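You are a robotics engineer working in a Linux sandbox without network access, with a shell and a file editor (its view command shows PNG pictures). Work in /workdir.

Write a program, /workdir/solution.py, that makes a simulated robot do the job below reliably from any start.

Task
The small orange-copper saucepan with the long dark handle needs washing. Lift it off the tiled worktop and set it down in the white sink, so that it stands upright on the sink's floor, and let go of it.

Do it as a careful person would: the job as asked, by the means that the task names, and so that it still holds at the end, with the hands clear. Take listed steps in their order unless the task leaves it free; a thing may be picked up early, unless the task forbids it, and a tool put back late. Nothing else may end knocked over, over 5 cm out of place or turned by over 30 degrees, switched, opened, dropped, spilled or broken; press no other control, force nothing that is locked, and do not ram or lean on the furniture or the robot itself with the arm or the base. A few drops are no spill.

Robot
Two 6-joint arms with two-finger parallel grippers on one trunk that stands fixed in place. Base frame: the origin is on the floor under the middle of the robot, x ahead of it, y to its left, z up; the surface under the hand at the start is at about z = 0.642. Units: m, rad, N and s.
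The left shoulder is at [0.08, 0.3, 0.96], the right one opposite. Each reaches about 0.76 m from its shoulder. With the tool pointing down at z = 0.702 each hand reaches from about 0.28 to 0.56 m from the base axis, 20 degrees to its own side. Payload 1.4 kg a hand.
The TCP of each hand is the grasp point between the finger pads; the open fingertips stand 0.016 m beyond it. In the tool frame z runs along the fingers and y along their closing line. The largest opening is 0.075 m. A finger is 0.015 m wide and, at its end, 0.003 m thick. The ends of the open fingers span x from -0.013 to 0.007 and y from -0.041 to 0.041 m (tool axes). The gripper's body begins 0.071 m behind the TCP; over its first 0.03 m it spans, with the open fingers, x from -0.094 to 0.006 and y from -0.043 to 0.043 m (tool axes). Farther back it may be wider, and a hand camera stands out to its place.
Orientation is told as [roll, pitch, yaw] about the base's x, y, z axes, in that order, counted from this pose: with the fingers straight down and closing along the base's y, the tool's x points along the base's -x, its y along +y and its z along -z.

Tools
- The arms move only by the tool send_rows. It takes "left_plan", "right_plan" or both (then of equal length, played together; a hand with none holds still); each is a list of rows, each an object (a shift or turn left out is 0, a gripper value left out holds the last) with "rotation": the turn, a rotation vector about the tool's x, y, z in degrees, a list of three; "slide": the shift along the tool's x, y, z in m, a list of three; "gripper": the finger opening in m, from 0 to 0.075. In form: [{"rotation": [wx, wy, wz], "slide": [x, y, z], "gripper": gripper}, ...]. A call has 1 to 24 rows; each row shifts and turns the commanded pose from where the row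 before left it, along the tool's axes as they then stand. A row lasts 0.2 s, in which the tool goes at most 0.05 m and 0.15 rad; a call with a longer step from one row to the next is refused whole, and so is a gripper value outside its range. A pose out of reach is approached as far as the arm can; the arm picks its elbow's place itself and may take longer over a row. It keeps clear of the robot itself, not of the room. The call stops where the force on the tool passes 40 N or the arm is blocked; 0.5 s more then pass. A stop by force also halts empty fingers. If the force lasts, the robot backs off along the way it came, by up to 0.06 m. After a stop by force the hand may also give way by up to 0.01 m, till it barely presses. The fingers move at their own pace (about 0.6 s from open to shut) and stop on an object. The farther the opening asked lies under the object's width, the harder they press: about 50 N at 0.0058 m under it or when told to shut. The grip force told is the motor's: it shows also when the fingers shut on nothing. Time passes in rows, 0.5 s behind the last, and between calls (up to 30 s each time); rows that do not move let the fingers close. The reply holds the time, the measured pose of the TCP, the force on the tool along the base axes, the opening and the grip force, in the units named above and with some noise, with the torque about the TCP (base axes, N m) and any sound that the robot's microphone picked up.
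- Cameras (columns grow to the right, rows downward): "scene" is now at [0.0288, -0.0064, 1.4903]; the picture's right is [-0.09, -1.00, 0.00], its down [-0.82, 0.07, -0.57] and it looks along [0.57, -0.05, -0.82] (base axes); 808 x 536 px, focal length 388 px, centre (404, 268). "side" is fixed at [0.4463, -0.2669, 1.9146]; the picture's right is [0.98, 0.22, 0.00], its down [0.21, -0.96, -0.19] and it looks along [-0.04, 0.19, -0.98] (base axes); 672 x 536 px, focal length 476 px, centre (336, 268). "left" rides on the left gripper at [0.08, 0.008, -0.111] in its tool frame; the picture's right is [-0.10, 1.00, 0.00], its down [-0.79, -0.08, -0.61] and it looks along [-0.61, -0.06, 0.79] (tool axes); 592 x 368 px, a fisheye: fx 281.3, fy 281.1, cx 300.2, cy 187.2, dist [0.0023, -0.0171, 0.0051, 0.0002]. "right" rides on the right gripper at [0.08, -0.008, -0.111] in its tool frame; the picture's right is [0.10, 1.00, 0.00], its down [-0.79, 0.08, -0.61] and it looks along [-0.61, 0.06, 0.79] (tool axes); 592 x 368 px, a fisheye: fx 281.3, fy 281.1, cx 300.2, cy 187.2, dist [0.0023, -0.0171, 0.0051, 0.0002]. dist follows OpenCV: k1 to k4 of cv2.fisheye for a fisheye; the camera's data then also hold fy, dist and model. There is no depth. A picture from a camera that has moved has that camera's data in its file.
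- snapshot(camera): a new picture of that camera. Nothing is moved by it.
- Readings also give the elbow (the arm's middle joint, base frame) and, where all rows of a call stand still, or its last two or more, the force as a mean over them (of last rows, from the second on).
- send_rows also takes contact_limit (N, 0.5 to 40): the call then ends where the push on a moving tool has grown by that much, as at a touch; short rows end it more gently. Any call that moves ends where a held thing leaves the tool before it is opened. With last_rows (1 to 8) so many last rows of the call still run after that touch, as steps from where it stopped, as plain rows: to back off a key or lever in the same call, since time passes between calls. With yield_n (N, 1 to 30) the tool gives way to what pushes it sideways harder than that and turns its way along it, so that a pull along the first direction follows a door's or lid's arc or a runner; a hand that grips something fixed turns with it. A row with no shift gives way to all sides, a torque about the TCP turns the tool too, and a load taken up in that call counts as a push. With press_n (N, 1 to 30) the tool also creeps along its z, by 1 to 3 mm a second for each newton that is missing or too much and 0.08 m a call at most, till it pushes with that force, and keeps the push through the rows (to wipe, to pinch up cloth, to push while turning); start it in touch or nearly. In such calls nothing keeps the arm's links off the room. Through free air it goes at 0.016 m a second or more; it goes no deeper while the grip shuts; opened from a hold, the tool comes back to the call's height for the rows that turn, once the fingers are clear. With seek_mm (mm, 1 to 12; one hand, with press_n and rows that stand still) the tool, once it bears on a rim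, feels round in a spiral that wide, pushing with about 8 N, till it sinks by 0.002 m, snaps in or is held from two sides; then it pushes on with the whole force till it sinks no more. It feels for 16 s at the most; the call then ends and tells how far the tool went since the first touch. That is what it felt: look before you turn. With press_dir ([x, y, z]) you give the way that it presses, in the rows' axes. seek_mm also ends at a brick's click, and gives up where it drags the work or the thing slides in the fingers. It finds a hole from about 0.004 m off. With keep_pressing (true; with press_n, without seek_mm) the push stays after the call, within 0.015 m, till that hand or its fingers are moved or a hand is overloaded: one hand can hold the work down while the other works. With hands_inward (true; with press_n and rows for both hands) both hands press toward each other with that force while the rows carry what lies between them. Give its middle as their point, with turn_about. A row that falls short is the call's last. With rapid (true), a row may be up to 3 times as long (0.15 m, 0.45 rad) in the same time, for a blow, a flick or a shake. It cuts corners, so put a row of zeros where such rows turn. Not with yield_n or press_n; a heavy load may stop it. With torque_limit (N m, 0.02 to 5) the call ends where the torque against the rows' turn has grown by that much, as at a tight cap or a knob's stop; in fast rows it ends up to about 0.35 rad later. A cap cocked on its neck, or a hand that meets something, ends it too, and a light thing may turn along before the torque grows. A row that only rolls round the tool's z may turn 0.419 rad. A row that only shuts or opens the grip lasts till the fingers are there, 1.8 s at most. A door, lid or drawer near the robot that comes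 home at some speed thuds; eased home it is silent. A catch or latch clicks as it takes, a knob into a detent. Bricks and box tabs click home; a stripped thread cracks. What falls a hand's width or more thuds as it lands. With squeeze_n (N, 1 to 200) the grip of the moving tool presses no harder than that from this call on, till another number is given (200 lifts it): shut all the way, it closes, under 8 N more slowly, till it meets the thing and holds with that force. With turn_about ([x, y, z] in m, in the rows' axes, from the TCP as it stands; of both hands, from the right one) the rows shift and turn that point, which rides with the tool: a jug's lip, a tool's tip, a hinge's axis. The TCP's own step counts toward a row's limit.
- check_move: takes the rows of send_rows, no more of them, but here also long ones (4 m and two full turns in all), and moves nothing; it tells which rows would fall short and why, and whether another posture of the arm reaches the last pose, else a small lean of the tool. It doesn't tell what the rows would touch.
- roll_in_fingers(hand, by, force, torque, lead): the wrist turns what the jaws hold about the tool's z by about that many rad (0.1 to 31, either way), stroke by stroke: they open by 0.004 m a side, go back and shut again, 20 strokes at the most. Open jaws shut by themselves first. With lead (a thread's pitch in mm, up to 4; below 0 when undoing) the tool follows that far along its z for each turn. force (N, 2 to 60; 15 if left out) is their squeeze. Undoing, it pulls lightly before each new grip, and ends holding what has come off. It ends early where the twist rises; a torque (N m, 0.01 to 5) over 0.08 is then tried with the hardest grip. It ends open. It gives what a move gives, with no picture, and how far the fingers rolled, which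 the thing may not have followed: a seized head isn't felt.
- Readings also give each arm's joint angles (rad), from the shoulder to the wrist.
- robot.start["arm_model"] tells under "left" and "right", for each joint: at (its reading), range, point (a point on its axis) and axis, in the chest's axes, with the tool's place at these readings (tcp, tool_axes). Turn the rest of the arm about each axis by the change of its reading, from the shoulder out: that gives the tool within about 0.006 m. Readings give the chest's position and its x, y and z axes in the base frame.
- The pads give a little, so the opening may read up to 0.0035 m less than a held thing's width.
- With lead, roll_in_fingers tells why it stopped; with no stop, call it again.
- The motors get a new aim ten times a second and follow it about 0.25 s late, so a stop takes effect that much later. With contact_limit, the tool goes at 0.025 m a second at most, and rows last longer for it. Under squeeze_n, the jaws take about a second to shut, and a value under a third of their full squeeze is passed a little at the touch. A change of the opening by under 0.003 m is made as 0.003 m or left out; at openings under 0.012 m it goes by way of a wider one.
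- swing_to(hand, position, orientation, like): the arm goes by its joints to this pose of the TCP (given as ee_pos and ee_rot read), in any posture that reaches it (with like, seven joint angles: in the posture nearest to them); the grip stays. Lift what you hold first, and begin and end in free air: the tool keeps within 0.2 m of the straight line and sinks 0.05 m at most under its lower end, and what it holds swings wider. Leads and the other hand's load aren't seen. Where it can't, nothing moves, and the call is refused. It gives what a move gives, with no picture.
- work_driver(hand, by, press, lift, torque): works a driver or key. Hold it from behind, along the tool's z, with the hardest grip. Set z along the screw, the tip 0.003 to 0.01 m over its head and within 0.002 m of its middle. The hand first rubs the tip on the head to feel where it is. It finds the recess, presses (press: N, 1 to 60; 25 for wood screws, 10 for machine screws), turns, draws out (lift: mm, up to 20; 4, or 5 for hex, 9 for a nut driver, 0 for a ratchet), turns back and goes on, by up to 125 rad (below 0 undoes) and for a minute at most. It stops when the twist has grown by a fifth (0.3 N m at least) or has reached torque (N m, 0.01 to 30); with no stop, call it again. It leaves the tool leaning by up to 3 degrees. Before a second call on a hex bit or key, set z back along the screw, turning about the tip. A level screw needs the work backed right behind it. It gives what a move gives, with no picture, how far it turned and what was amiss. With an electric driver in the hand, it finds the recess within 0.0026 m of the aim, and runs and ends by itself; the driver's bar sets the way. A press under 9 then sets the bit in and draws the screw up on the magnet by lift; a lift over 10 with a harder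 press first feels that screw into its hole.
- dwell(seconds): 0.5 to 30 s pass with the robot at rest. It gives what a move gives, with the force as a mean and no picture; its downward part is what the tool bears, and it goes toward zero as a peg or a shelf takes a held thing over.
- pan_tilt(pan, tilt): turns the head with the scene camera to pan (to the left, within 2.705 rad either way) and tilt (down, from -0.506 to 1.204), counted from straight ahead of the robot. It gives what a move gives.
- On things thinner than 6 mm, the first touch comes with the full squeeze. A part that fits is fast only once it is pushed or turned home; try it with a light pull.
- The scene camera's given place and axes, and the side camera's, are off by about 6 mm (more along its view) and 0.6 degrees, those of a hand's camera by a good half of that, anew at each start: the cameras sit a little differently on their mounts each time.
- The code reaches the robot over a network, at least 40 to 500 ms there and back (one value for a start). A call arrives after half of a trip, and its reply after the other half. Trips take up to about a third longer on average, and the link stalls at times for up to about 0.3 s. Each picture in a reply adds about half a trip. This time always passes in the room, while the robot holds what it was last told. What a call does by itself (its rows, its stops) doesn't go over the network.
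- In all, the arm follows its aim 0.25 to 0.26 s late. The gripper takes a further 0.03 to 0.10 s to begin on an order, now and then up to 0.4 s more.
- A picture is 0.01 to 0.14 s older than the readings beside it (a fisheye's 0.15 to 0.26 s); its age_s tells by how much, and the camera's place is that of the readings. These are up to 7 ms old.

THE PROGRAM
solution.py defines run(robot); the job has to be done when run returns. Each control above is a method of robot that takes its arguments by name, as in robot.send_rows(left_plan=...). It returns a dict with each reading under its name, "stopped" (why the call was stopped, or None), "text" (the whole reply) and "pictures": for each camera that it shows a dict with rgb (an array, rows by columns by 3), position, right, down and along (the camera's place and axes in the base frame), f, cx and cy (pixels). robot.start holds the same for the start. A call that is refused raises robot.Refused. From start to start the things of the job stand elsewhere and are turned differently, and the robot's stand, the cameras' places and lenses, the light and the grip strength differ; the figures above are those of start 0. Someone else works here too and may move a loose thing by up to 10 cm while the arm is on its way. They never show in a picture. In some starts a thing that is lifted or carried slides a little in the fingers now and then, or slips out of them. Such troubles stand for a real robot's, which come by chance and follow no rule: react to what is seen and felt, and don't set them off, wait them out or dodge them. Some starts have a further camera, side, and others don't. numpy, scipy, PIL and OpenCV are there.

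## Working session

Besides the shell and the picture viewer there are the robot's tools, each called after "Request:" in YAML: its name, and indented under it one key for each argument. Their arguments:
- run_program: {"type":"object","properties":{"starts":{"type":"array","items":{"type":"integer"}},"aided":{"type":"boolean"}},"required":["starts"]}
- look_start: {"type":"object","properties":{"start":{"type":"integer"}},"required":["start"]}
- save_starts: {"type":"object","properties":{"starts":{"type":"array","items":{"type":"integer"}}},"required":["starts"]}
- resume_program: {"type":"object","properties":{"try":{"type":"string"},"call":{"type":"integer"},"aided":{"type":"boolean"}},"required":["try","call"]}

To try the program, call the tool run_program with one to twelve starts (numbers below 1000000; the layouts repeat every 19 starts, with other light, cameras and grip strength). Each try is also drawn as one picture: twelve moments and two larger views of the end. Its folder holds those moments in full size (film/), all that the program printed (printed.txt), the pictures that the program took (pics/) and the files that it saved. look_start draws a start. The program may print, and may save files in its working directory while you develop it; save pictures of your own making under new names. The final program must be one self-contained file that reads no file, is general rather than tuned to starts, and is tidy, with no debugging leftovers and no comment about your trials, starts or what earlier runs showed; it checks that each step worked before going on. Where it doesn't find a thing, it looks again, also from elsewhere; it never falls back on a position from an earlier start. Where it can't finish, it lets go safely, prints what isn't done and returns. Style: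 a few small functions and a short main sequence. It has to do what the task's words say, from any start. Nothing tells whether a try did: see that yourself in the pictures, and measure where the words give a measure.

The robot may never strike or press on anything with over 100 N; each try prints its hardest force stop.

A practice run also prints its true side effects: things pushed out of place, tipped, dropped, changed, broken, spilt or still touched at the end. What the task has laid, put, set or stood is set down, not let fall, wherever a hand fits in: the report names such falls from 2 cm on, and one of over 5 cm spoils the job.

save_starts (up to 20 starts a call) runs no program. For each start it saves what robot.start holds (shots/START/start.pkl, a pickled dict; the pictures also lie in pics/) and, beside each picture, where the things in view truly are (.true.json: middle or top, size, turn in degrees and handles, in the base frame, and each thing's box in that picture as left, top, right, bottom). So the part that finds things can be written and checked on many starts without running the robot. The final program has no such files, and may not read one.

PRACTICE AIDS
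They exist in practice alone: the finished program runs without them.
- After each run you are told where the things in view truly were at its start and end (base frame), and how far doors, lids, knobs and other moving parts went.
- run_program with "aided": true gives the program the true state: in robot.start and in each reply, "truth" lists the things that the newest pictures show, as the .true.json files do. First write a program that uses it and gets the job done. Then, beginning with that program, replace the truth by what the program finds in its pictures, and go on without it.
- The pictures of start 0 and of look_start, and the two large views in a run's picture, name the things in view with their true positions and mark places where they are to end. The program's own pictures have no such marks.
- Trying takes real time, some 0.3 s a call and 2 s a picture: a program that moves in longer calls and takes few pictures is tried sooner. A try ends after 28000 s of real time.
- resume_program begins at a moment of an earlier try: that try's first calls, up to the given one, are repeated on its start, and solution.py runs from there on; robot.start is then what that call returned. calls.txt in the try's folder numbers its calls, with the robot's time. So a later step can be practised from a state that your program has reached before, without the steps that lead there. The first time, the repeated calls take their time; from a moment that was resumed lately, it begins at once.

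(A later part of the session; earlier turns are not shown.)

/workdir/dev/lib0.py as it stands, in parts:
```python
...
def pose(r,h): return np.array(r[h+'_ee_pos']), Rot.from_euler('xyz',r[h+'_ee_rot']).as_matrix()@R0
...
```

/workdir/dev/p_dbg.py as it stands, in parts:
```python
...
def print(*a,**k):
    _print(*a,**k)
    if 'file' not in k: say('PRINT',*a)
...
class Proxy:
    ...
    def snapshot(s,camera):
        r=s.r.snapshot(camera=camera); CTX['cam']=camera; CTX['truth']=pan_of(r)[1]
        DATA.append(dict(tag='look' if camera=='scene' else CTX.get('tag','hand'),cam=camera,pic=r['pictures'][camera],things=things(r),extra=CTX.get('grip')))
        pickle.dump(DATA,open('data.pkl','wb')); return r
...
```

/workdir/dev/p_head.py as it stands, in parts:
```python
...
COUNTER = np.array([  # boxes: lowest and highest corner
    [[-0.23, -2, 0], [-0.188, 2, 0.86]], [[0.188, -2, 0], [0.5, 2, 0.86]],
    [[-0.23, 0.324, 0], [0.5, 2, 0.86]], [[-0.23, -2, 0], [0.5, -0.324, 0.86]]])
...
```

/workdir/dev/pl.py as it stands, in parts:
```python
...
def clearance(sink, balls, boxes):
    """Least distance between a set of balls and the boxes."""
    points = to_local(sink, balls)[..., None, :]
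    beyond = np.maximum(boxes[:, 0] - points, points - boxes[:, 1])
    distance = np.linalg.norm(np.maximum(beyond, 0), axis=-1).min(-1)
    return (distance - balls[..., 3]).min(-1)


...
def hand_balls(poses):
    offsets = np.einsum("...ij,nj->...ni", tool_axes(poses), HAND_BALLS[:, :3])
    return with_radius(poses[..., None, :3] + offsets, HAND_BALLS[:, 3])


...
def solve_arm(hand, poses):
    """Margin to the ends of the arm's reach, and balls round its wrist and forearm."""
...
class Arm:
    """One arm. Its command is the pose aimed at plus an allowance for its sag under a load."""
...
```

```bash
cd /workdir; cat solution.py
```

```text
"""Put the copper saucepan into the sink.

The pan is pinched by its wall, close to its weight, so that it hangs level.
Where no single arm reaches both the pan and the sink's floor, the left one first
sets it on the worktop's corner beside the sink, and the right one takes it from there.

A pan or the sink is placed by (x, y, direction); a hand by (x, y, z, yaw, lean).
"""
from collections import namedtuple
from contextlib import suppress
from functools import cache, partial
from itertools import product

import cv2
import numpy as np
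from scipy.spatial.transform import Rotation

# The kitchen, with the middle of the sink as the origin of x and y.
WORKTOP_Z, SINK_FLOOR_Z, APRON_Z = 0.86, 0.642, 0.62
SINK_OUTER = np.array([0.22, 0.355])  # half of its depth and width
SAFE = np.array([-0.14, 0.41])  # the pan is lifted this far in, clear of the worktop's edges
CORNER = np.array([[-0.14, 0.415], [-0.08, 0.44]])  # between these the pan changes hands
COUNTER = np.array([  # boxes: lowest and highest corner
    [[-0.23, -2, 0], [-0.188, 2, 0.86]], [[0.188, -2, 0], [0.5, 2, 0.86]],
    [[-0.23, 0.324, 0], [0.5, 2, 0.86]], [[-0.23, -2, 0], [0.5, -0.324, 0.86]]])
FITTINGS = np.array([
    [[0.02, 0.665, 0], [0.5, 2, 1.06]], [[-0.01, 0.73, 0], [0.5, 0.77, 1.04]],  # appliances
    [[0.07, -0.02, 1.09], [0.5, 0.02, 1.35]], [[0.24, -0.13, 0], [0.5, 0.2, 1.0]],  # tap
    [[-0.12, -2, 0], [0.5, -0.44, 1.02]], [[0.4, -2, 0], [0.5, 2, 2]]])  # dish rack, wall

# The pan. Its handle is given by (distance from the pan's axis, height).
PAN_RADIUS, WALL_RADIUS, PAN_HEIGHT = 0.07, 0.0665, 0.078
HANDLE = np.array([[0.075, 0.067], [0.11, 0.086], [0.24, 0.104]])
# Brightness and redness of its surroundings, outer wall, inner wall and floor.
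LOOKS = np.array([[0, 0], [-0.35, 0.6], [-0.8, 0], [-0.2, -0.25]])

# The robot. The hand is covered by balls (x, y, z, radius) in the tool frame.
ARM_BASE = {"left": np.array([0.06, 0.3, 0.96]), "right": np.array([0.06, -0.3, 0.96])}
UPPER_ARM, FOREARM, WRIST_LINK = 0.264, 0.2523, 0.0738
WRIST_IN_TOOL = np.array([-0.044, 0, -0.1665])
HAND_BALLS = np.array(
    [[x, s * y, z, r] for s in (1, -1) for x, y, z, r in
     [(-0.005, 0.04, -0.01, 0.012), (-0.02, 0.048, -0.055, 0.024), (-0.065, 0.05, -0.08, 0.028)]]
    + [[-0.044, 0, -0.095, 0.05], [-0.044, 0, -0.16, 0.042],
       [0.04, 0, -0.12, 0.014], [0.085, 0, -0.115, 0.024]])
OPEN = 0.075
EMPTY, THICKEST = 0.001, 0.014  # between these openings the fingers hold the pan's wall
FOLDED = (0.27, 1.06, 0.0, 0.5)  # distance, z, yaw and lean of a hand that is drawn in
LOOKOUT = (0.36, 1.03, 0.0, 0.15)  # the same of a hand that looks round
HEAD_POSES = [(0.0, 0.95), (-0.35, 1.05), (0.4, 0.9)]

# Gripping and carrying.
LEANS, UPRIGHT_LEAN = np.radians([15, 25, 35, 45, 52]), np.radians(27)
GRIP_DEPTH = 0.042  # from the pan's rim to the TCP, along the fingers
MOST_SLIDE = 0.018  # a pan that has sunk farther in the fingers is gripped anew
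HOVER = 0.095  # height of the open hand over its gripping place
LIFT = 0.045  # height of the carried pan over the worktop
CLEAR_Z = 0.99  # from this height on a hand passes over the pan
CARRY_PACE = 0.04
AMPLE, ENOUGH, LEAST = 0.045, 0.025, 0.005  # clearances
ATTEMPTS = 12

# Seeing.
PLAIN = 0.5  # the score from which a thing counts as seen
MOST_TILT = np.radians(15)  # of an upright pan, the camera's own error included

Grip = namedtuple("Grip", "hand side lean turn")
Plan = namedtuple("Plan", "margin grip goal floor")


# ---------------------------------------------------------------- geometry

def wrap(angle):
    return (angle + np.pi) % (2 * np.pi) - np.pi


def vector(*parts):
    return np.stack(np.broadcast_arrays(*parts), -1).astype(float)


def unit(vectors):
    return vectors / (np.linalg.norm(vectors, axis=-1, keepdims=True) + 1e-12)


def grid(*axes):
    return np.array(list(product(*axes)), float)


def turned(points, angle):
    x, y, z = np.moveaxis(points, -1, 0)
    return vector(x * np.cos(angle) - y * np.sin(angle), x * np.sin(angle) + y * np.cos(angle), z)


def to_base(place, points):
    """Points given in the frame of a pan or the sink, in the base frame."""
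    place = place[..., None, :]
    return turned(points, place[..., 2]) + place * [1, 1, 0]


def to_local(place, points):
    return turned(points[..., :3] - place * [1, 1, 0], -place[2])


def tool_axes(poses):
    """Rotation matrices of hand poses; a positive lean points the fingers outward."""
    yaw, lean = poses[..., 3], poses[..., 4]
    x = vector(-np.cos(yaw) * np.cos(lean), -np.sin(yaw) * np.cos(lean), -np.sin(lean))
    y = vector(-np.sin(yaw), np.cos(yaw), 0)
    return np.stack([x, y, np.cross(x, y)], -1)


def above(poses, height):
    return poses + [0, 0, height, 0, 0]


def grip_pose(grip, pans, bottom):
    """The hand's pose that holds a pan whose bottom is at the given height."""
    yaw = pans[..., 2] + grip.turn
    out = grip.side * WALL_RADIUS
    return vector(pans[..., 0] - out * np.sin(yaw), pans[..., 1] + out * np.cos(yaw),
                  bottom + PAN_HEIGHT - GRIP_DEPTH * np.cos(grip.lean), yaw, grip.lean)


def held_pan(grip, poses):
    """The pan's place when the hand holds it at these poses."""
    yaw, out = poses[..., 3], grip.side * WALL_RADIUS
    return vector(poses[..., 0] + out * np.sin(yaw), poses[..., 1] - out * np.cos(yaw),
                  yaw - grip.turn)


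def hover_pose(poses, part=1.0):
    """The pose from which the open hand goes to a grip, or a part of the way there."""
    back = 0.6 * HOVER * np.tan(poses[..., 4])
    yaw = poses[..., 3]
    return poses + part * vector(-back * np.cos(yaw), -back * np.sin(yaw), HOVER, 0, 0)


def to_polar(hand, pose):
    """A pose as (bearing, distance, z, yaw from the bearing, lean) about the arm's base."""
    dx, dy = pose[:2] - ARM_BASE[hand][:2]
    bearing = np.arctan2(dy, dx)
    return np.array([bearing, np.hypot(dx, dy), pose[2], wrap(pose[3] - bearing), pose[4]])


def from_polar(hand, polar):
    bearing, distance, z, yaw, lean = np.moveaxis(np.asarray(polar), -1, 0)
    x, y, _ = ARM_BASE[hand]
    return vector(x + distance * np.cos(bearing), y + distance * np.sin(bearing),
                  z, bearing + yaw, lean)


def arc(hand, start, end, steps):
    """The poses on the way from start to end, swinging about the arm's base."""
    return from_polar(hand, np.linspace(to_polar(hand, start), to_polar(hand, end), steps + 1)[1:])


# ---------------------------------------------------------------- planning

def clearance(sink, balls, boxes):
    """Least distance between a set of balls and the boxes."""
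    points = to_local(sink, balls)[..., None, :]
    beyond = np.maximum(boxes[:, 0] - points, points - boxes[:, 1])
    distance = np.linalg.norm(np.maximum(beyond, 0), axis=-1).min(-1)
    return (distance - balls[..., 3]).min(-1)


def with_radius(points, radius):
    return vector(*np.moveaxis(points, -1, 0), radius)


def hand_balls(poses):
    offsets = np.einsum("...ij,nj->...ni", tool_axes(poses), HAND_BALLS[:, :3])
    return with_radius(poses[..., None, :3] + offsets, HAND_BALLS[:, 3])


def handle_points(count):
    along = np.linspace(HANDLE[0, 0], HANDLE[-1, 0], count)
    return vector(along, 0, np.interp(along, *HANDLE.T))


def pan_balls(pans, bottom):
    """One ball for the pan's body, then those of its handle."""
    points = np.vstack([[0, 0, PAN_HEIGHT / 2], handle_points(9)]) + [0, 0, bottom]
    return with_radius(to_base(pans, points), np.r_[PAN_RADIUS, np.full(9, 0.008)])


def solve_arm(hand, poses):
    """Margin to the ends of the arm's reach, and balls round its wrist and forearm."""
    axes, up = tool_axes(poses), np.array([0, 0, 1.0])
    wrist = poses[..., :3] + axes @ WRIST_IN_TOOL - ARM_BASE[hand]
    out = wrist * [1, 1, 0] / np.linalg.norm(wrist[..., :2], axis=-1, keepdims=True)
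    pitch = np.arctan2((axes[..., 2] * out).sum(-1), axes[..., 2, 2]) % (2 * np.pi)
    sin, cos = np.sin(pitch)[..., None], np.cos(pitch)[..., None]
    motor = sin * up - cos * out
    roll = np.arctan2((motor * axes[..., 1]).sum(-1), -(motor * axes[..., 0]).sum(-1))
    knuckle = wrist - WRIST_LINK * (sin * out + cos * up)
    far, high = (knuckle * out).sum(-1) - 0.02, knuckle[..., 2]
    span = np.hypot(far, high)
    cosine = (span ** 2 + FOREARM ** 2 - UPPER_ARM ** 2) / (2 * span * FOREARM)
    forearm = np.arctan2(far, high) + np.arccos(np.clip(cosine, -1, 1))
    bend = pitch - forearm - 0.2404
    margin = np.min([2 * (UPPER_ARM + FOREARM - 0.003 - span), span - 0.14,
                     0.4 * (1.536 - abs(bend)), 0.2 * (2.059 - abs(roll))], 0)
    along = np.sin(forearm)[..., None] * out + np.cos(forearm)[..., None] * up
    points = np.stack([wrist + 0.06 * motor, knuckle, knuckle - 0.08 * along,
                       knuckle - 0.16 * along], -2)
    return margin, with_radius(points + ARM_BASE[hand], 0.042)


def within_reach(hand, pose):
    """The pose, drawn in a little if the arm cannot reach it."""
    poses = from_polar(hand, to_polar(hand, pose) - vector(0, np.arange(0, 0.08, 0.005), 0, 0, 0))
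    return poses[np.argmax(solve_arm(hand, poses)[0] > LEAST)]


def arm_margin(hand, poses, sink):
    reach, balls = solve_arm(hand, poses)
    balls = np.concatenate([balls, hand_balls(poses)], -2)
    return np.minimum(reach, clearance(sink, balls, np.vstack([COUNTER, FITTINGS])))


def handle_margin(grip):
    """How far the hand stays from the pan's handle on its way to this grip."""
    pan = np.zeros(3)
    pose = grip_pose(grip, pan, 0)
    hand = np.vstack([hand_balls(hover_pose(pose, part)) for part in (0, 0.25, 0.5, 1)])[:, None]
    handle = pan_balls(pan, 0)[1:]
    distance = np.linalg.norm(hand[..., :3] - handle[:, :3], axis=-1)
    return (distance - hand[..., 3] - handle[:, 3]).min()


def raised_pose(grip, pans, floor, sink):
    """The hand's pose with the pan just lifted off the worktop, or over its place in the sink."""
    if floor < WORKTOP_Z:
        return grip_pose(grip, pans, WORKTOP_Z + LIFT)
    poses = hover_pose(grip_pose(grip, pans, WORKTOP_Z), LIFT / HOVER)
    inward = turned(np.maximum([*SAFE, 0] - to_local(sink, held_pan(grip, poses)), 0), sink[2])
    return poses + vector(inward[..., 0], inward[..., 1], 0, 0, 0)


def station_margin(grip, pans, floor, sink):
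    """Margin for taking up or setting down the pan at each of these places."""
    over, low = raised_pose(grip, pans, floor, sink), grip_pose(grip, pans, floor)
    poses = [over, low, hover_pose(low)]
    if floor < WORKTOP_Z:
        poses += [(over + low) / 2, above(hover_pose(low), 0.1)]
    return arm_margin(grip.hand, np.array(poses), sink).min(0)


def carry_margin(grip, pan, goal, floor, sink):
    """Margin on the way from the pan's place to the goal."""
    way = arc(grip.hand, raised_pose(grip, pan, WORKTOP_Z, sink),
              raised_pose(grip, goal, floor, sink), 12)
    pans = held_pan(grip, way)
    load = clearance(sink, pan_balls(pans, WORKTOP_Z + LIFT), FITTINGS).min()
    at_start = clearance(sink, pan_balls(pan, WORKTOP_Z), FITTINGS)
    edge = to_local(sink, pans)[:, 0].min() - SAFE[0] + AMPLE
    return min(arm_margin(grip.hand, way, sink).min(), load + max(0, AMPLE - at_start), edge)


def awkwardness(grip):
    """The hold is best with upright fingers and the handle's weight in line with them."""
    return 0.02 * abs(grip.lean - UPRIGHT_LEAN) + 0.012 * abs(np.cos(grip.turn))


def worth(plan):
    return plan.margin - awkwardness(plan.grip) if plan else -1


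class Planner:
    """Finds the grip and the goal that keep the most room all the way."""

    def __init__(self, sink):
        self.sink = sink
        turns = np.radians(np.arange(-180, 180, 10))
        grips = sorted(map(Grip._make, product(ARM_BASE, (1, -1), LEANS, turns)), key=awkwardness)
        self.grips = {grip: margin for grip in grips if (margin := handle_margin(grip)) > LEAST}
        self.floor = self.floor_places(turns)
        self.corner = self.corner_places(turns)

    def floor_places(self, turns):
        """Places on the sink's floor, rated by their room to the walls and by nearness."""
        local = grid(np.linspace(-0.06, 0.06, 7), np.linspace(0.21, -0.18, 14), turns)
        places = to_base(self.sink, local) + [0, 0, self.sink[2]]
        balls = pan_balls(places, SINK_FLOOR_Z)
        margin = np.min([clearance(self.sink, balls[:, :1], COUNTER),
                         0.4 * clearance(self.sink, balls[:, 1:], COUNTER),
                         AMPLE - 0.05 * (0.18 - local[:, 1])], 0)
        return places[margin > ENOUGH], margin[margin > ENOUGH]

    def corner_places(self, turns):
        """Places on the worktop's corner, with the worth of the right arm's way on from there."""
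        near = to_base(self.sink, vector(*CORNER.T, 0))[0]
        stretch = np.linalg.norm((near - ARM_BASE["right"])[:2])
        x, y = (np.interp(stretch, [0.52, 0.58], ends[::-1]) for ends in CORNER.T)
        places = to_base(self.sink, vector(x, y, turns)) + [0, 0, self.sink[2]]
        return places, np.array([worth(self.best("right", pan, SINK_FLOOR_Z)) for pan in places])

    @cache
    def goals(self, grip, floor):
        """The few best places at which this grip sets the pan down, with their margins."""
        places, margin = self.floor if floor < WORKTOP_Z else self.corner
        near = solve_arm(grip.hand, raised_pose(grip, places, floor, self.sink))[0] > LEAST
        places = places[near]
        margin = np.minimum(margin[near], station_margin(grip, places, floor, self.sink))
        return [(places[k], margin[k]) for k in np.argsort(-margin)[:8]]

    def best(self, hand, pan, floor):
        """This hand's best plan from the pan's place to the given floor, or None."""
        best = None
        for grip in (g for g in self.grips if g.hand == hand):
            pick = min(self.grips[grip], station_margin(grip, pan, WORKTOP_Z, self.sink), AMPLE)
            if pick < LEAST or pick - awkwardness(grip) <= worth(best):
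                continue
            for goal, place in self.goals(grip, floor):
                carry = carry_margin(grip, pan, goal, floor, self.sink)
                plan = Plan(min(pick, place, carry), grip, goal, floor)
                if plan.margin > LEAST and worth(plan) > worth(best):
                    best = plan
                if carry >= min(pick, place):
                    break
        return best

    def choose(self, pan, detours):
        """Straight into the sink, unless the corner is safer; each detour has to gain more."""
        direct = max((self.best(hand, pan, SINK_FLOOR_Z) for hand in ARM_BASE), key=worth)
        if worth(direct) >= ENOUGH:
            return direct
        corner, gain = self.best("left", pan, WORKTOP_Z), LEAST + 0.01 * max(detours - 1, 0)
        return corner if corner and corner.margin > worth(direct) + gain else direct


# ---------------------------------------------------------------- seeing

class View:
    """A picture as two maps, brightness and redness, that can be read at points in the room."""
< truncated lines 337-383 >
... = np.nan_to_num(np.tanh((shades[0] - shades[1]) @ [1, -10]))
    sides = paler.reshape(len(sinks), 4, -1).mean(-1)
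    return (sides.mean(-1) + sides.min(-1)) / 2


def fit_sink(view):
    """The sink's place, or None."""
    sinks = grid(np.arange(0.35, 0.8, 0.015), np.arange(-0.65, 0.15, 0.015),
                 np.linspace(-0.3, 0.3, 13), [0])
    sink = sinks[sink_score(view, sinks, 0.016).argmax()]
    for gap in (0.012, 0.006):
        sink, score = climb(partial(sink_score, view, gap=gap), sink, [0.01, 0.01, 0.02, 0.01])
    return sink[:3] if score > PLAIN else None


def pan_parts(eye, rays):
    """What each ray meets, in the pan's frame: 0 nothing, 1 outer wall, 2 inner wall, 3 floor."""
    flat = (rays[..., :2] ** 2).sum(-1) + 1e-12
    nearest = -(eye[..., :2] * rays[..., :2]).sum(-1) / flat
    squared = nearest ** 2 - ((eye[..., :2] ** 2).sum(-1) - WALL_RADIUS ** 2) / flat
    half = np.sqrt(np.maximum(squared, 0))
    enters, leaves = eye[..., 2] + rays[..., 2] * np.maximum([nearest - half, nearest + half], 0)
    return np.select([(squared < 0) | (enters < 0.005), enters < PAN_HEIGHT,
                      leaves > PAN_HEIGHT, leaves > 0.005], [0, 1, 0, 2], 3)


def pan_score(view, bodies, size):
    """How well the picture matches pans given by the middle of the bottom and two small tilts.

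    A square of size x size rays is cast at each pan. Wherever two of them meet different
    parts of it, the picture should change between them the way those parts' looks do.
    """
    turns = Rotation.from_rotvec(vector(*bodies[:, 3:].T, 0)).as_matrix()
    sight = (bodies[:, :3] + turns[..., 2] * PAN_HEIGHT / 2 - view.eye)[:, None, None]
    across = unit(np.cross(sight, view.camera["down"]))
    spread = np.linspace(-0.115, 0.115, size)[:, None]
    rays = sight + spread[:, None] * across + spread * unit(np.cross(sight, across))
    eye = ((view.eye - bodies[:, :3])[:, None] @ turns)[:, None]
    seen, due = view.at(view.eye + rays), LOOKS[pan_parts(eye, rays @ turns[:, None])]
    total = count = 0
    for lag, axis in product((1, size // 10), (1, 2)):
        both = np.swapaxes([seen, due], 2, axis + 1)
        change, expected = both[:, :, lag:] - both[:, :, :-lag]
        agreement = np.tanh(3 * (change * unit(expected)).sum(-1))
        total += np.nansum(agreement, (1, 2)) / lag
        count += (expected.any(-1) * np.where(np.isnan(agreement), 0.3, 1)).sum((1, 2)) / lag
    return total / np.maximum(count, 1)


def fit_body(view, places):
    """The middle of the pan's bottom, if it is seen upright at or near one of these places."""
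    bodies = np.pad(places, [(0, 0), (0, 2)])
    start = bodies[pan_score(view, bodies, 20).argmax()]
    body, score = climb(partial(pan_score, view, size=30), start, [0.005] * 3 + [0.05] * 2)
    if score < PLAIN or np.hypot(*body[3:]) > MOST_TILT:
        return None
    return body[:3] + Rotation.from_rotvec([*body[3:], 0]).apply([0, 0, 0.05]) - [0, 0, 0.05]


def fit_handle(view, body):
    """The direction in which a dark rod leaves the pan's body, or None."""
    pans = vector(*body[:2], np.radians(np.arange(-180, 180, 1.5)))
    rod, left, right = (view.at(to_base(pans, handle_points(18)[1:] + [0, side, body[2]]))
                        for side in (0, 0.017, -0.017))
    darker = np.minimum((left - rod).sum(-1), (right - rod).sum(-1))
    scores = np.nan_to_num(np.tanh(darker / 0.4)).mean(-1)
    return pans[scores.argmax(), 2] if scores.max() > PLAIN else None


# ---------------------------------------------------------------- moving

class Trouble(Exception):
    """A step did not work as planned."""


class Arm:
    """One arm. Its command is the pose aimed at plus an allowance for its sag under a load."""

    def __init__(self, robot, hand):
        self.robot, self.hand, self.reply = robot, hand, robot.start
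        self.reset()

    def read(self, name):
        return self.reply[f"{self.hand}_{name}"]

    def view(self):
        return View(self.robot.snapshot(camera=self.hand)["pictures"][self.hand])

    def measured(self):
        """The hand's pose and its axes, as read."""
        turn = Rotation.from_euler("xyz", self.read("ee_rot"))
        yaw, pitch, _ = turn.as_euler("ZYX")
        return np.r_[self.read("ee_pos"), yaw, -pitch], turn.as_matrix() @ np.diag([-1, 1, -1])

    def reset(self):
        """Aim at where the hand is. Its roll, which a pose cannot hold, becomes the allowance."""
        self.aim, axes = self.measured()
        roll = Rotation.from_matrix(tool_axes(self.aim).T @ axes).as_rotvec()
        self.command, self.allowance = (self.aim[:3], axes), np.r_[0, 0, 0, roll]

    def error(self):
        return self.measured()[0][:3] - self.aim[:3]

    def sag(self):
        """The shift and turn, in tool axes, from where the hand is to its command."""
        pose, axes = self.measured()
        turn = Rotation.from_matrix(axes.T @ self.command[1]).as_rotvec()
        return np.r_[(self.command[0] - pose[:3]) @ axes, turn]

    def holds_wall(self):
        return EMPTY < self.read("finger_gap") < THICKEST

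    def send(self, rows):
        """Play the rows; tells whether all of them were reached."""
        try:
            self.reply = self.robot.send_rows(**{f"{self.hand}_plan": rows})
        except self.robot.Refused as refusal:
            self.reset()
            raise Trouble(refusal) from None
        reached = not self.reply["stopped"] and "out of reach" not in self.reply["text"]
        if not reached:
            self.reset()
        if self.reply["stopped"]:
            raise Trouble(self.reply["stopped"])
        return reached

    def commands(self, pose, allowance, steps):
        way = np.vstack([self.aim, arc(self.hand, self.aim, pose, steps)])
        extra, axes = np.linspace(self.allowance, allowance, steps + 1), tool_axes(way)
        return (way[:, :3] + np.einsum("nij,nj->ni", axes, extra[:, :3]),
                axes @ Rotation.from_rotvec(extra[:, 3:]).as_matrix())

    def rows_to(self, pose, allowance, pace):
        points, axes = self.commands(pose, allowance, 20)
        turns = Rotation.from_matrix(axes[:-1].transpose(0, 2, 1) @ axes[1:]).magnitude()
        length = 20 * max(np.linalg.norm(np.diff(points, axis=0), axis=1).max(), 0.29 * turns.max())
        points, axes = self.commands(pose, allowance, int(length / pace) + 1)
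        rows = []
        for point, frame in zip(points[1:], axes[1:]):
            last_point, last_frame = self.command
            slide = (point - last_point) @ last_frame
            turn = Rotation.from_matrix(last_frame.T @ frame).as_rotvec(degrees=True)
            rows.append({"slide": slide.tolist(), "rotation": turn.tolist()})
            self.command = point, frame
        self.aim, self.allowance = pose, allowance
        return rows

    def move(self, *poses, pace=0.03, loaded=False):
        """Swing through the poses by about pace (m) a row. A load's sag grows with the reach."""
        sag, rows = loaded * self.sag() / to_polar(self.hand, self.aim)[1], []
        for pose in (within_reach(self.hand, pose) for pose in poses):
            rows += self.rows_to(pose, sag * to_polar(self.hand, pose)[1], pace)
        reached = all(self.send(rows[first:first + 24]) for first in range(0, len(rows), 24))
        if not reached and np.linalg.norm(self.aim[:3] - poses[-1][:3]) > 0.04:
            raise Trouble(f"the {self.hand} arm fell short")

    def rise(self, height):
        self.move(above(self.aim, height), pace=0.012)

    def fingers(self, opening):
        self.send([{"gripper": opening}, {}, {}])

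    def swing(self, bearing):
        """Draw the hand in, high over the worktop, and turn it to this bearing."""
        now = to_polar(self.hand, self.aim)[0]
        self.move(from_polar(self.hand, [now, *FOLDED]), from_polar(self.hand, [bearing, *FOLDED]))

    def park(self):
        """Rise clear of the pan, then go aside, out of the head camera's view."""
        if self.aim[2] < CLEAR_Z:
            self.move(np.r_[self.aim[:2], CLEAR_Z, self.aim[3], max(self.aim[4], 0.35)], pace=0.02)
        self.swing(np.sign(ARM_BASE[self.hand][1]) * 1.15)
        self.fingers(OPEN)
        self.reset()


# ---------------------------------------------------------------- the job

def views(robot, arms):
    """Views of the worktop and the sink from one place after another."""
    for pan, tilt in HEAD_POSES:
        robot.pan_tilt(pan=pan, tilt=tilt)
        yield View(robot.snapshot(camera="scene")["pictures"]["scene"])
    for arm, bearing in product(arms.values(), (-0.25, 0.3)):
        arm.swing(bearing)
        arm.move(from_polar(arm.hand, [bearing, *LOOKOUT]))
        view = arm.view()
        arm.park()
        yield view


def find_sink(robot, arms):
    for view in views(robot, arms):
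        if (sink := fit_sink(view)) is not None:
            return sink
    raise Trouble("the sink was not found")


def find_pan(robot, arms, sink):
    """The pan's place, and the height of the worktop or sink floor that it stands on."""
    places = to_base(sink, np.vstack([
        grid(np.arange(-0.24, 0.3, 0.012), np.arange(0.33, 1.0, 0.012), [WORKTOP_Z]),
        grid(np.arange(-0.12, 0.13, 0.012), np.arange(-0.26, 0.27, 0.012), [SINK_FLOOR_Z])]))
    for view in views(robot, arms):
        body = fit_body(view, places)
        for floor in (WORKTOP_Z, SINK_FLOOR_Z):
            if body is not None and abs(body[2] - floor) < 0.05:
                sight = body - view.eye
                body = view.eye + sight * (floor - view.eye[2]) / sight[2]
                if (direction := fit_handle(view, body)) is not None:
                    return np.r_[body[:2], direction], floor
    raise Trouble("it was not seen standing upright anywhere")


def pinch(arm):
    """Shut the fingers on the pan's wall; if the rim jams them at their roots, grip higher."""
    arm.fingers(0)
    if arm.read("finger_gap") > THICKEST:
        arm.fingers(OPEN)
        arm.rise(0.02)
        arm.fingers(0)
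    if not arm.holds_wall():
        raise Trouble("the fingers missed the pan's wall")


def take_hold(arm, grip, pan):
    """Bring the fingers astride the pan's wall, steered by the hand's camera, and pinch it."""
    body = np.r_[pan[:2], WORKTOP_Z]
    arm.swing(to_polar(arm.hand, grip_pose(grip, pan, WORKTOP_Z))[0])
    for part, leeway in ((1, 0.05), (1, 0.015), (0.1, 0.025)):
        arm.move(hover_pose(grip_pose(grip, pan, body[2]), part), pace=0.015 if part < 1 else 0.03)
        expected, around = body, np.linspace(-leeway, leeway, 9)
        body = fit_body(arm.view(), expected + grid(around, around, around))
        if body is None or np.linalg.norm((body - expected)[:2]) > leeway:
            raise Trouble("the pan is not where it was")
        pan = np.r_[body[:2], pan[2]]
    lag = np.r_[np.clip(arm.error(), -0.01, 0.01), 0, 0]
    arm.move(grip_pose(grip, pan, body[2]) - lag, pace=0.012)
    pinch(arm)


def lift(arm, raised):
    """Raise the hand, allowing more and more for its sag, until the pan hangs free."""
    arm.move(arc(arm.hand, arm.aim, raised, 2)[0], pace=0.015)
    for _ in range(4):
        arm.move(raised, pace=0.015, loaded=True)
        if not arm.holds_wall():
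            raise Trouble("the pan slipped out")
        if arm.error()[2] > -0.008:
            return


def check_hold(arm, grip):
    """The hand's camera has to show the pan level and deep in the fingers."""
    pose, beside = arm.measured()[0], np.linspace(-0.016, 0.016, 5)
    due = np.r_[held_pan(grip, pose)[:2], pose[2] - grip_pose(grip, np.zeros(3), 0)[2]]
    body = fit_body(arm.view(), due + grid(beside, beside, np.linspace(-0.048, 0.016, 9)))
    if body is None or body[2] < due[2] - MOST_SLIDE:
        raise Trouble("the pan slid in the fingers")


def lower_until_borne(arm):
    """Lower the held pan until something takes its weight off the arm."""
    arm.move(arm.aim, pace=0.012)
    while arm.holds_wall() and arm.error()[2] < 0.004 and arm.aim[2] > SINK_FLOOR_Z - 0.02:
        arm.rise(-0.008)
    if arm.error()[2] > 0.012:
        arm.rise(arm.error()[2] - 0.006)


def set_down(arm, raised, low):
    """Carry the pan over its place and down, slowing toward the end, until it rests there."""
    descent = (above(low, height) for height in (LIFT, 0.025, 0.01))
    arm.move(raised, *descent, pace=CARRY_PACE, loaded=True)
    arm.move(low, pace=0.012)
    lower_until_borne(arm)
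    if not arm.holds_wall():
        raise Trouble("the pan left the fingers")
    if arm.aim[2] > low[2] + 0.05:
        raise Trouble("the pan is caught on something")


def let_go(arm):
    """Open the fingers once the pan rests, and take the hand away."""
    if arm.holds_wall():
        with suppress(Trouble):
            lower_until_borne(arm)
    if arm.read("finger_gap") > EMPTY:
        arm.fingers(OPEN)
    if arm.aim[2] < CLEAR_Z:
        with suppress(Trouble):
            arm.move(hover_pose(arm.aim), pace=0.015)
    arm.park()


def transfer(arm, plan, pan, sink):
    """Take the pan from the worktop to the plan's goal; if the way is barred, put it back."""
    grip = plan.grip
    take_hold(arm, grip, pan)
    taken = arm.measured()[0]
    offset = (taken - grip_pose(grip, pan, WORKTOP_Z))[:3]
    raised = raised_pose(grip, pan, WORKTOP_Z, sink) + np.r_[offset, 0, 0]
    lift(arm, raised)
    check_hold(arm, grip)
    try:
        set_down(arm, above(raised_pose(grip, plan.goal, plan.floor, sink), offset[2]),
                 above(grip_pose(grip, plan.goal, plan.floor), offset[2]))
    except Trouble:
        if arm.holds_wall():
            lift(arm, above(arm.aim, raised[2] - arm.aim[2]))
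            set_down(arm, raised, taken)
        raise


def put_pan_in_sink(robot, arms):
    for arm in arms.values():
        arm.park()
    sink = find_sink(robot, arms)
    planner, detours, placed_on = Planner(sink), 0, WORKTOP_Z
    for attempts_left in reversed(range(ATTEMPTS + 1)):
        pan, floor = find_pan(robot, arms, sink)
        if floor == placed_on == SINK_FLOOR_Z:
            return
        if floor == SINK_FLOOR_Z:
            raise Trouble("it slipped in, and stands upright there")
        plan = planner.choose(pan, detours)
        if plan is None or not attempts_left:
            raise Trouble("no safe way to carry it was found")
        arm = arms[plan.grip.hand]
        try:
            transfer(arm, plan, pan, sink)
            detours, placed_on = detours + 1, plan.floor
        except Trouble as trouble:
            print(f"Starting afresh: {trouble}.")
            del planner.grips[plan.grip]
        let_go(arm)


def run(robot):
    arms = {hand: Arm(robot, hand) for hand in ARM_BASE}
    try:
        put_pan_in_sink(robot, arms)
        print("The saucepan stands upright in the sink.")
    except (Trouble, robot.Refused) as trouble:
        print(f"Not done: the saucepan was not set down in the sink ({trouble}).")
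```

View /workdir/runs/030_start311/film.png

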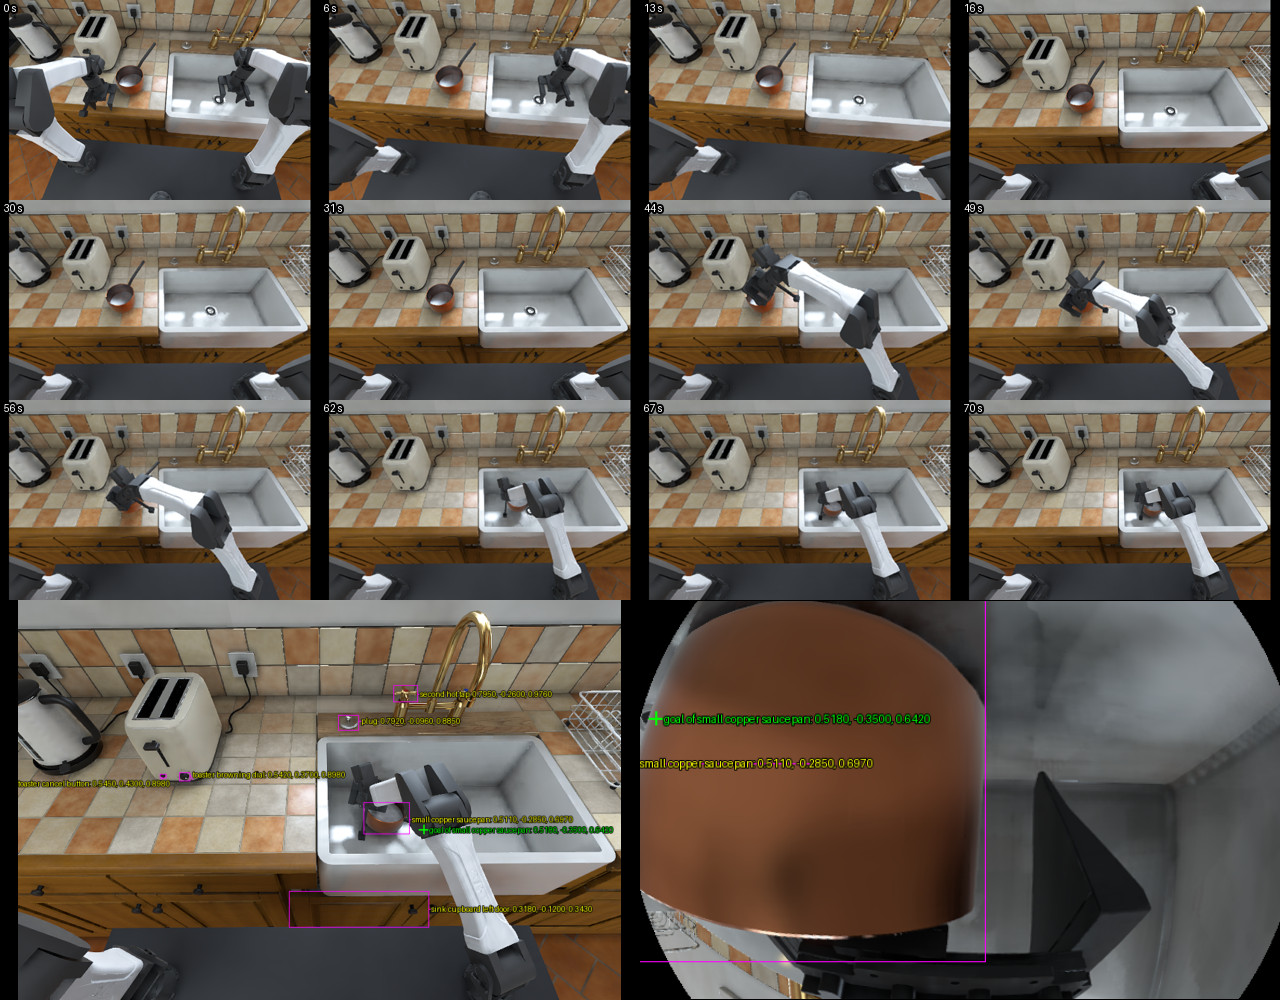

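```bash
cd /workdir; ls runs/030_start311/film runs/030_start311/pics; cat dev/p_probe.py; cat dev/p_dbg.py; cat dev/build.sh; cat dev/brief.py
```

```text
runs/030_start311/film:
00_0s.png
01_6s.png
02_13s.png
03_16s.png
04_30s.png
05_31s.png
06_44s.png
07_49s.png
08_56s.png
09_62s.png
10_67s.png
11_70s.png

runs/030_start311/pics:
000_left.json
000_left.png
000_right.json
000_right.png
000_scene.json
000_scene.png
000_side.json
000_side.png
010_scene.json
010_scene.png
013_scene.json
013_scene.png
017_right.json
017_right.png
019_right.json
019_right.png
022_right.json
022_right.png
030_right.json
030_right.png


def run(robot):
    r = robot.start
    print(r["text"][:700])
    t = r.get("truth"); t = t["things"] if isinstance(t, dict) else t
    print([(x['centre'], x['yaw'], x['tilt']) for x in t or [] if 'saucepan' in x['name']])
    arm = Arm(robot, "left"); pose = arm.aim; sink = np.array([0.518, -0.2, 0])
    reach, balls = solve_arm("left", pose)
    print(pose.round(3), "reach", reach)
    for b in np.vstack([balls, hand_balls(pose)]):
        print(b.round(3), round(float(clearance(sink, b[None], COUNTER)), 3))
    robot.snapshot(camera="left"); robot.snapshot(camera="scene")
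    try: robot.snapshot(camera="side")
    except Exception as e: print(e)


import pickle
LOG=open('log.txt','w'); DATA=[]; CTX={}
def say(*a): print(*a,file=LOG,flush=True)
_print=print
def print(*a,**k):
    _print(*a,**k)
    if 'file' not in k: say('PRINT',*a)
def things(r): 
    t=r.get('truth') or []; t=t['things'] if isinstance(t,dict) else t
    return {x['name']:x for x in t}
def pan_of(r):
    p=things(r).get('small copper saucepan')
    if p is None: return None,'-'
    a=np.radians(p['yaw']); b=np.array(p['centre'][:2])-.0855*np.array([np.cos(a),np.sin(a)])
    dh=p['handles'][0][2]-p['centre'][2]
    pitch=np.arcsin(np.clip(dh/np.hypot(.094,.037),-1,1))-np.arctan2(.037,.094)
    zb=p['centre'][2]-.0855*np.sin(pitch)-.0555*np.cos(np.radians(p['tilt']))
    return np.r_[b,a],'PAN %s %d tilt %d pitch %d low %.3f'%(b.round(3),p['yaw'],p['tilt'],np.degrees(pitch).round(),zb-.062*np.sin(np.radians(p['tilt'])))
def log(arm,r,aim,cmd):
    keep=arm.aim,arm.command; arm.aim,arm.command=aim,cmd
    m,ax=arm.measured(); s=arm.sag()
    say('  t%.1f %s'%(r['time_s'],arm.hand[0]),np.array2string(arm.aim,precision=3,suppress_small=True),'e',(arm.error()*1000).round(0).astype(int),np.degrees(Rotation.from_matrix(tool_axes(arm.aim).T@ax).as_rotvec()).round(0).astype(int),'sag',((ax@s[:3])*1000).round().astype(int),np.degrees(s[3:]).round().astype(int),'Fz',arm.read('contact_force')[2],'gap',arm.read('finger_gap'),arm.read('gripper_force'),pan_of(r)[1],(r['stopped'] or '')[:70],[l[:150] for l in r['text'].split('\n') if 'reach' in l or 'sound' in l or 'heard' in l] or '')
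    arm.aim,arm.command=keep
_send=Arm.send
def send(self,rows):
    aim,cmd=self.aim,self.command
    try: return _send(self,rows)
    finally: log(self,self.reply,aim,cmd)
Arm.send=send
_climb=climb
def climb(*a): CTX['climb']=_climb(*a); return CTX['climb']
_fit_body=fit_body
def fit_body(view,places):
    b=_fit_body(view,places); p,f=CTX['climb']; say('    fit',CTX['cam'],'UP sunk %s'%(b is not None and round((places[:,2].max()-.016-b[2])*1000)) if CTX.get('tag')=='up' else '',b is not None and b.round(3),np.degrees(p[3:]).round(),'%.2f'%f,'around',places.mean(0).round(3) if len(places)<1500 else '',CTX['truth']); return b
_choose=Planner.choose
def choose(self,pan,*a):
    plan=_choose(self,pan,*a); g=plan and plan.grip; CTX['grip']=g and (g._asdict(),pan)
    say('PLAN',pan.round(3),plan and (round(plan.margin,3),g.hand,g.side,np.degrees([g.lean,g.turn]).round(),to_local(self.sink,plan.goal)[:2].round(2),round(np.degrees(plan.goal[2])),plan.floor),'sink',self.sink.round(3)); return plan
Planner.choose=choose
_check_hold=check_hold
def check_hold(*a):
    CTX['tag']='up'
    try: _check_hold(*a)
    finally: CTX['tag']='hand'
class Proxy:
    def __init__(s,r): s.r=r
    def __getattr__(s,n): return getattr(s.r,n)
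    def snapshot(s,camera):
        r=s.r.snapshot(camera=camera); CTX['cam']=camera; CTX['truth']=pan_of(r)[1]
        DATA.append(dict(tag='look' if camera=='scene' else CTX.get('tag','hand'),cam=camera,pic=r['pictures'][camera],things=things(r),extra=CTX.get('grip')))
        pickle.dump(DATA,open('data.pkl','wb')); return r
_run=run
def run(robot): _run(Proxy(robot))
#!/bin/sh
cd /workdir/dev
cat p_head.py p_plan.py p_see.py p_arm.py p_job.py > pl.py
cat pl.py "$@" > ../solution.py
import sys,re
prevgap=1
for f in sys.argv[1:]:
    print('=====',f)
    for l in open(f+'/log.txt'):
        l=l.rstrip()
        m=re.match(r'\s+t([\d.]+) (\w) \[(.*?)\] e \[(.*?)\] \[(.*?)\] sag \[(.*?)\] \[(.*?)\] Fz (\S+) gap (\S+) (\S+) (.*)',l)
        if m:
            if float(m[9])<.07 or 'stop' in l or 'reach' in l or prevgap<.07:
                z=m[3].split()[2]
                print(' ',m[1],m[2],'z',z[:5],'e',' '.join(m[4].split()),'| sag',' '.join(m[6].split()),'|',' '.join(m[7].split()),'| gap',m[9],' '.join(m[11].replace('PAN','').split())[:120])
            prevgap=float(m[9])
        elif not re.match(r'\s+(low|up|hover|released)',l): print(l[:150])
        if 'prevgap' not in dir(): prevgap=1
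```

View /workdir/runs/030_start311/film/11_70s.png

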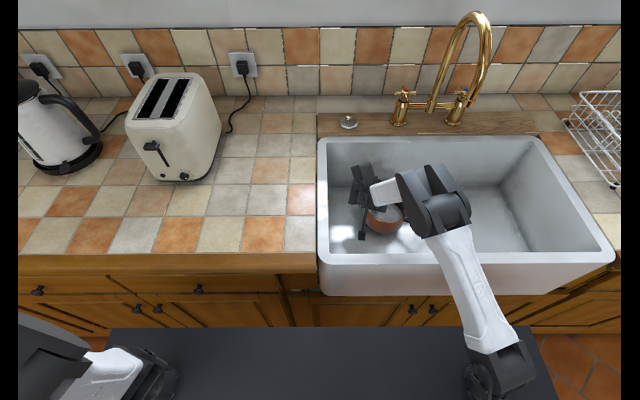

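```bash
cd /workdir; cat > dev/p_probe2.py <<'EOF'


def run(robot):
    r = robot.start
    print(r["text"][:900])
    t = r.get("truth"); t = t["things"] if isinstance(t, dict) else t
    print([(x['centre'], x['yaw'], x['tilt'], x['handles']) for x in t or [] if 'saucepan' in x['name']])
    arm = Arm(robot, "right"); pose = arm.aim; sink = np.array([0.518, -0.35, 0])
    reach, balls = solve_arm("right", pose)
    print(pose.round(3), "reach", reach)
    print([round(float(clearance(sink, b[None], COUNTER)), 3) for b in np.vstack([balls, hand_balls(pose)])])
    for cam in ("right", "side"):
        r = robot.snapshot(camera=cam)
        t = r.get("truth"); t = t["things"] if isinstance(t, dict) else t
        print([(x['centre'], x['yaw'], x['tilt'], x['handles']) for x in t or [] if 'saucepan' in x['name']])
EOF
cd dev; ./build.sh p_probe2.py; python3 - <<'EOF'
from PIL import Image
ims=[Image.open(f'/workdir/runs/030_start311/pics/{n}_right.png').convert('RGB') for n in ('017','019','022','030')]
W,H=ims[0].size
s=Image.new('RGB',(2*W,2*H))
for i,im in enumerate(ims): s.paste(im,((i%2)*W,(i//2)*H))
s.save('/workdir/dev/s311.png')
EOF
```

```text
(no output)
```

View /workdir/dev/s311.png

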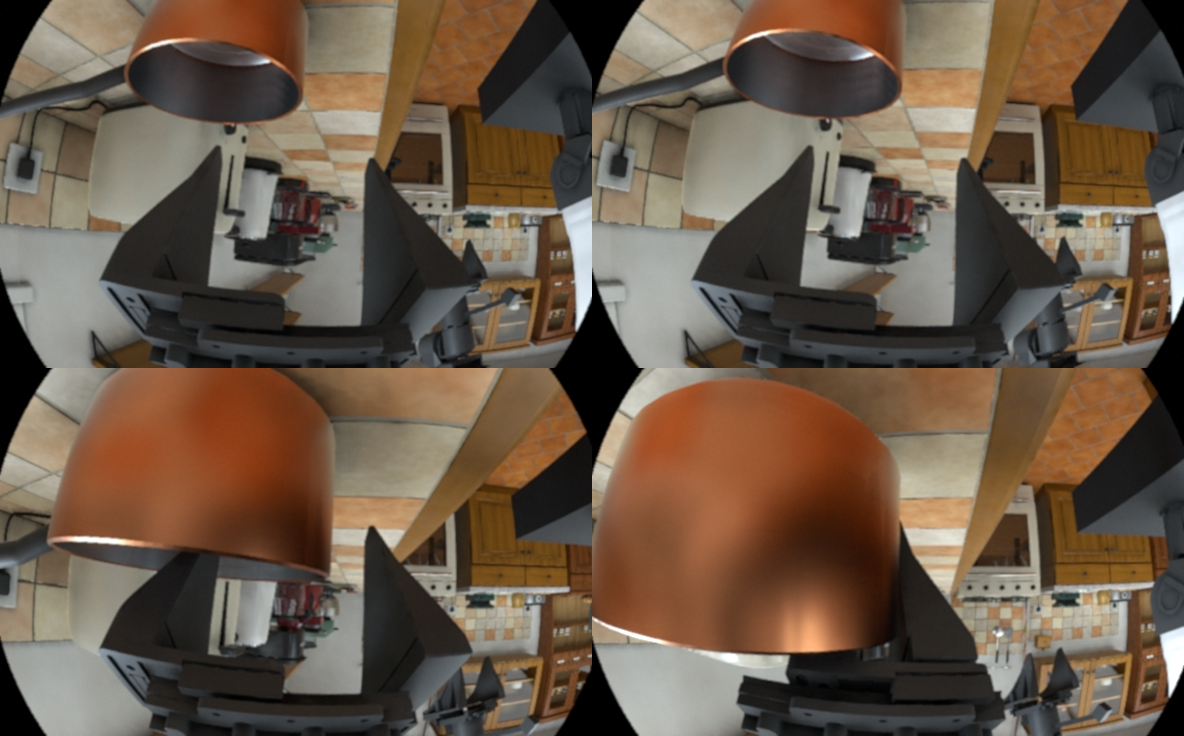

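Request:
resume_program:
  try: "030_start311"
  call: 25
  aided: true

```text
start 311: the program ran to its end; ended at 65 s after 2 calls; force stops 0; side effects: milk pan is still touched; picture: runs/031_start311/film.png
truly, at the start (base frame, m): small copper saucepan middle [0.548, 0.159, 0.915], turned -27.0 degrees; kitchen sink inside top [0.518, -0.35, 0.642], turned -90.0 degrees; toaster browning dial middle [0.542, 0.37, 0.898], turned to 100.0 degrees (shut 0.0, open 250.0); odds and ends drawer middle [0.473, 0.339, 0.68], slid to 0.0 (shut 0.0, open 0.328); toaster cancel button middle [0.545, 0.43, 0.898], slid to -0.0 (shut 0.0, open 0.002); toaster lever middle [0.651, 0.4, 0.986], slid to -0.0 (shut 0.0, open 0.076); toaster middle [0.682, 0.4, 0.955], turned -90.0 degrees; second hot tap middle [0.795, -0.26, 0.976], turned to 0.0 degrees (shut 0.0, open 85.0); second tap spout middle [0.717, -0.35, 1.142], turned to 0.0 degrees (shut 0.0, open 60.0); second cold tap middle [0.795, -0.44, 0.976], turned to 0.0 degrees (shut 0.0, open 85.0); plug middle [0.792, -0.096, 0.885], turned -90.0 degrees
truly, at the end (base frame, m): small copper saucepan middle [0.507, -0.286, 0.698], turned -132.0 degrees; kitchen sink inside top [0.518, -0.35, 0.642], turned -90.0 degrees; plug middle [0.792, -0.096, 0.885], turned -90.0 degrees; second hot tap middle [0.795, -0.26, 0.976], turned to 0.0 degrees (shut 0.0, open 85.0); toaster cancel button middle [0.545, 0.43, 0.898], slid to -0.0 (shut 0.0, open 0.002); sink cupboard left door middle [0.318, -0.12, 0.343], turned to 0.0 degrees (shut 0.0, open 100.0); toaster browning dial middle [0.542, 0.37, 0.898], turned to 100.0 degrees (shut 0.0, open 250.0)
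truly, parts that move: toaster browning dial turns from 0 (shut) to 250 (open) degrees: 100 at the start, 100 to 100 on the way, 100 at the end; odds and ends drawer slides from 0 (shut) to 328 (open) mm: 0 at the start, 0 to 0 on the way, 0 at the end; toaster cancel button slides from 0 (shut) to 2 (open) mm: -0 at the start, -0 to -0 on the way, -0 at the end; toaster lever slides from 0 (shut) to 76 (open) mm: -0 at the start, -0 to -0 on the way, -0 at the end; second hot tap turns from 0 (shut) to 85 (open) degrees: 0 at the start, 0 to 0 on the way, 0 at the end; second tap spout turns from 0 (shut) to 60 (open) degrees: 0 at the start, 0 to 0 on the way, 0 at the end; second cold tap turns from 0 (shut) to 85 (open) degrees: 0 at the start, 0 to 0 on the way, 0 at the end; sink cupboard left door turns from 0 (shut) to 100 (open) degrees: 0 at the start, 0 to 0 on the way, 0 at the end
time_s: 64.3
left_ee_pos: [0.1709, 0.5449, 1.0601]
left_ee_rot: [0.007, -0.501, 1.139]
left_contact_force: [-0.3, 0.7, 1.1]
left_moment: [-0.03, 0.04, -0.05]
left_finger_gap: 0.075
left_gripper_force: 0.1
left_joint angles: [-1.141, -0.26, 0.0, 1.761, 1.141, 1.576, -0.002]
left_elbow: [0.0401, 0.2559, 1.2149]
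right_ee_pos: [0.5948, -0.16, 0.6819]
right_ee_rot: [0.043, -0.745, -0.382]
right_contact_force: [-7.9, -3.2, 0.9]
right_moment: [0.57, -0.31, 0.04]
right_finger_gap: 0.0067
right_gripper_force: 58.6
right_joint angles: [0.344, 1.147, 0.0, 1.433, -0.068, 2.002, 0.565]
right_elbow: [0.305, -0.2121, 1.0689]
right joints allow a turn about the tool's z of: [1.396, -2.618]
chest position: [0.0001, -0.0001, 0.96]
chest axes: [[1.0, 0.0, 0.0], [0.0, 1.0, 0.0], [0.0, 0.0, 1.0]]
head pan, tilt: [0.0, 0.948]
[([0.507, -0.286, 0.698], -132.0, 0, [[0.443, -0.356, 0.734]])]
[ 0.595 -0.16   0.682 -0.382  0.745] reach 0.1591558139970054
[0.045, 0.081, 0.088, 0.106, 0.084, 0.057, 0.057, 0.117, 0.126, 0.108, 0.072, 0.064, 0.079, 0.058]
[([0.507, -0.286, 0.698], -132.0, 0, [[0.443, -0.356, 0.734]])]
[([0.507, -0.286, 0.698], -132.0, 0, [[0.443, -0.356, 0.734]])]
```

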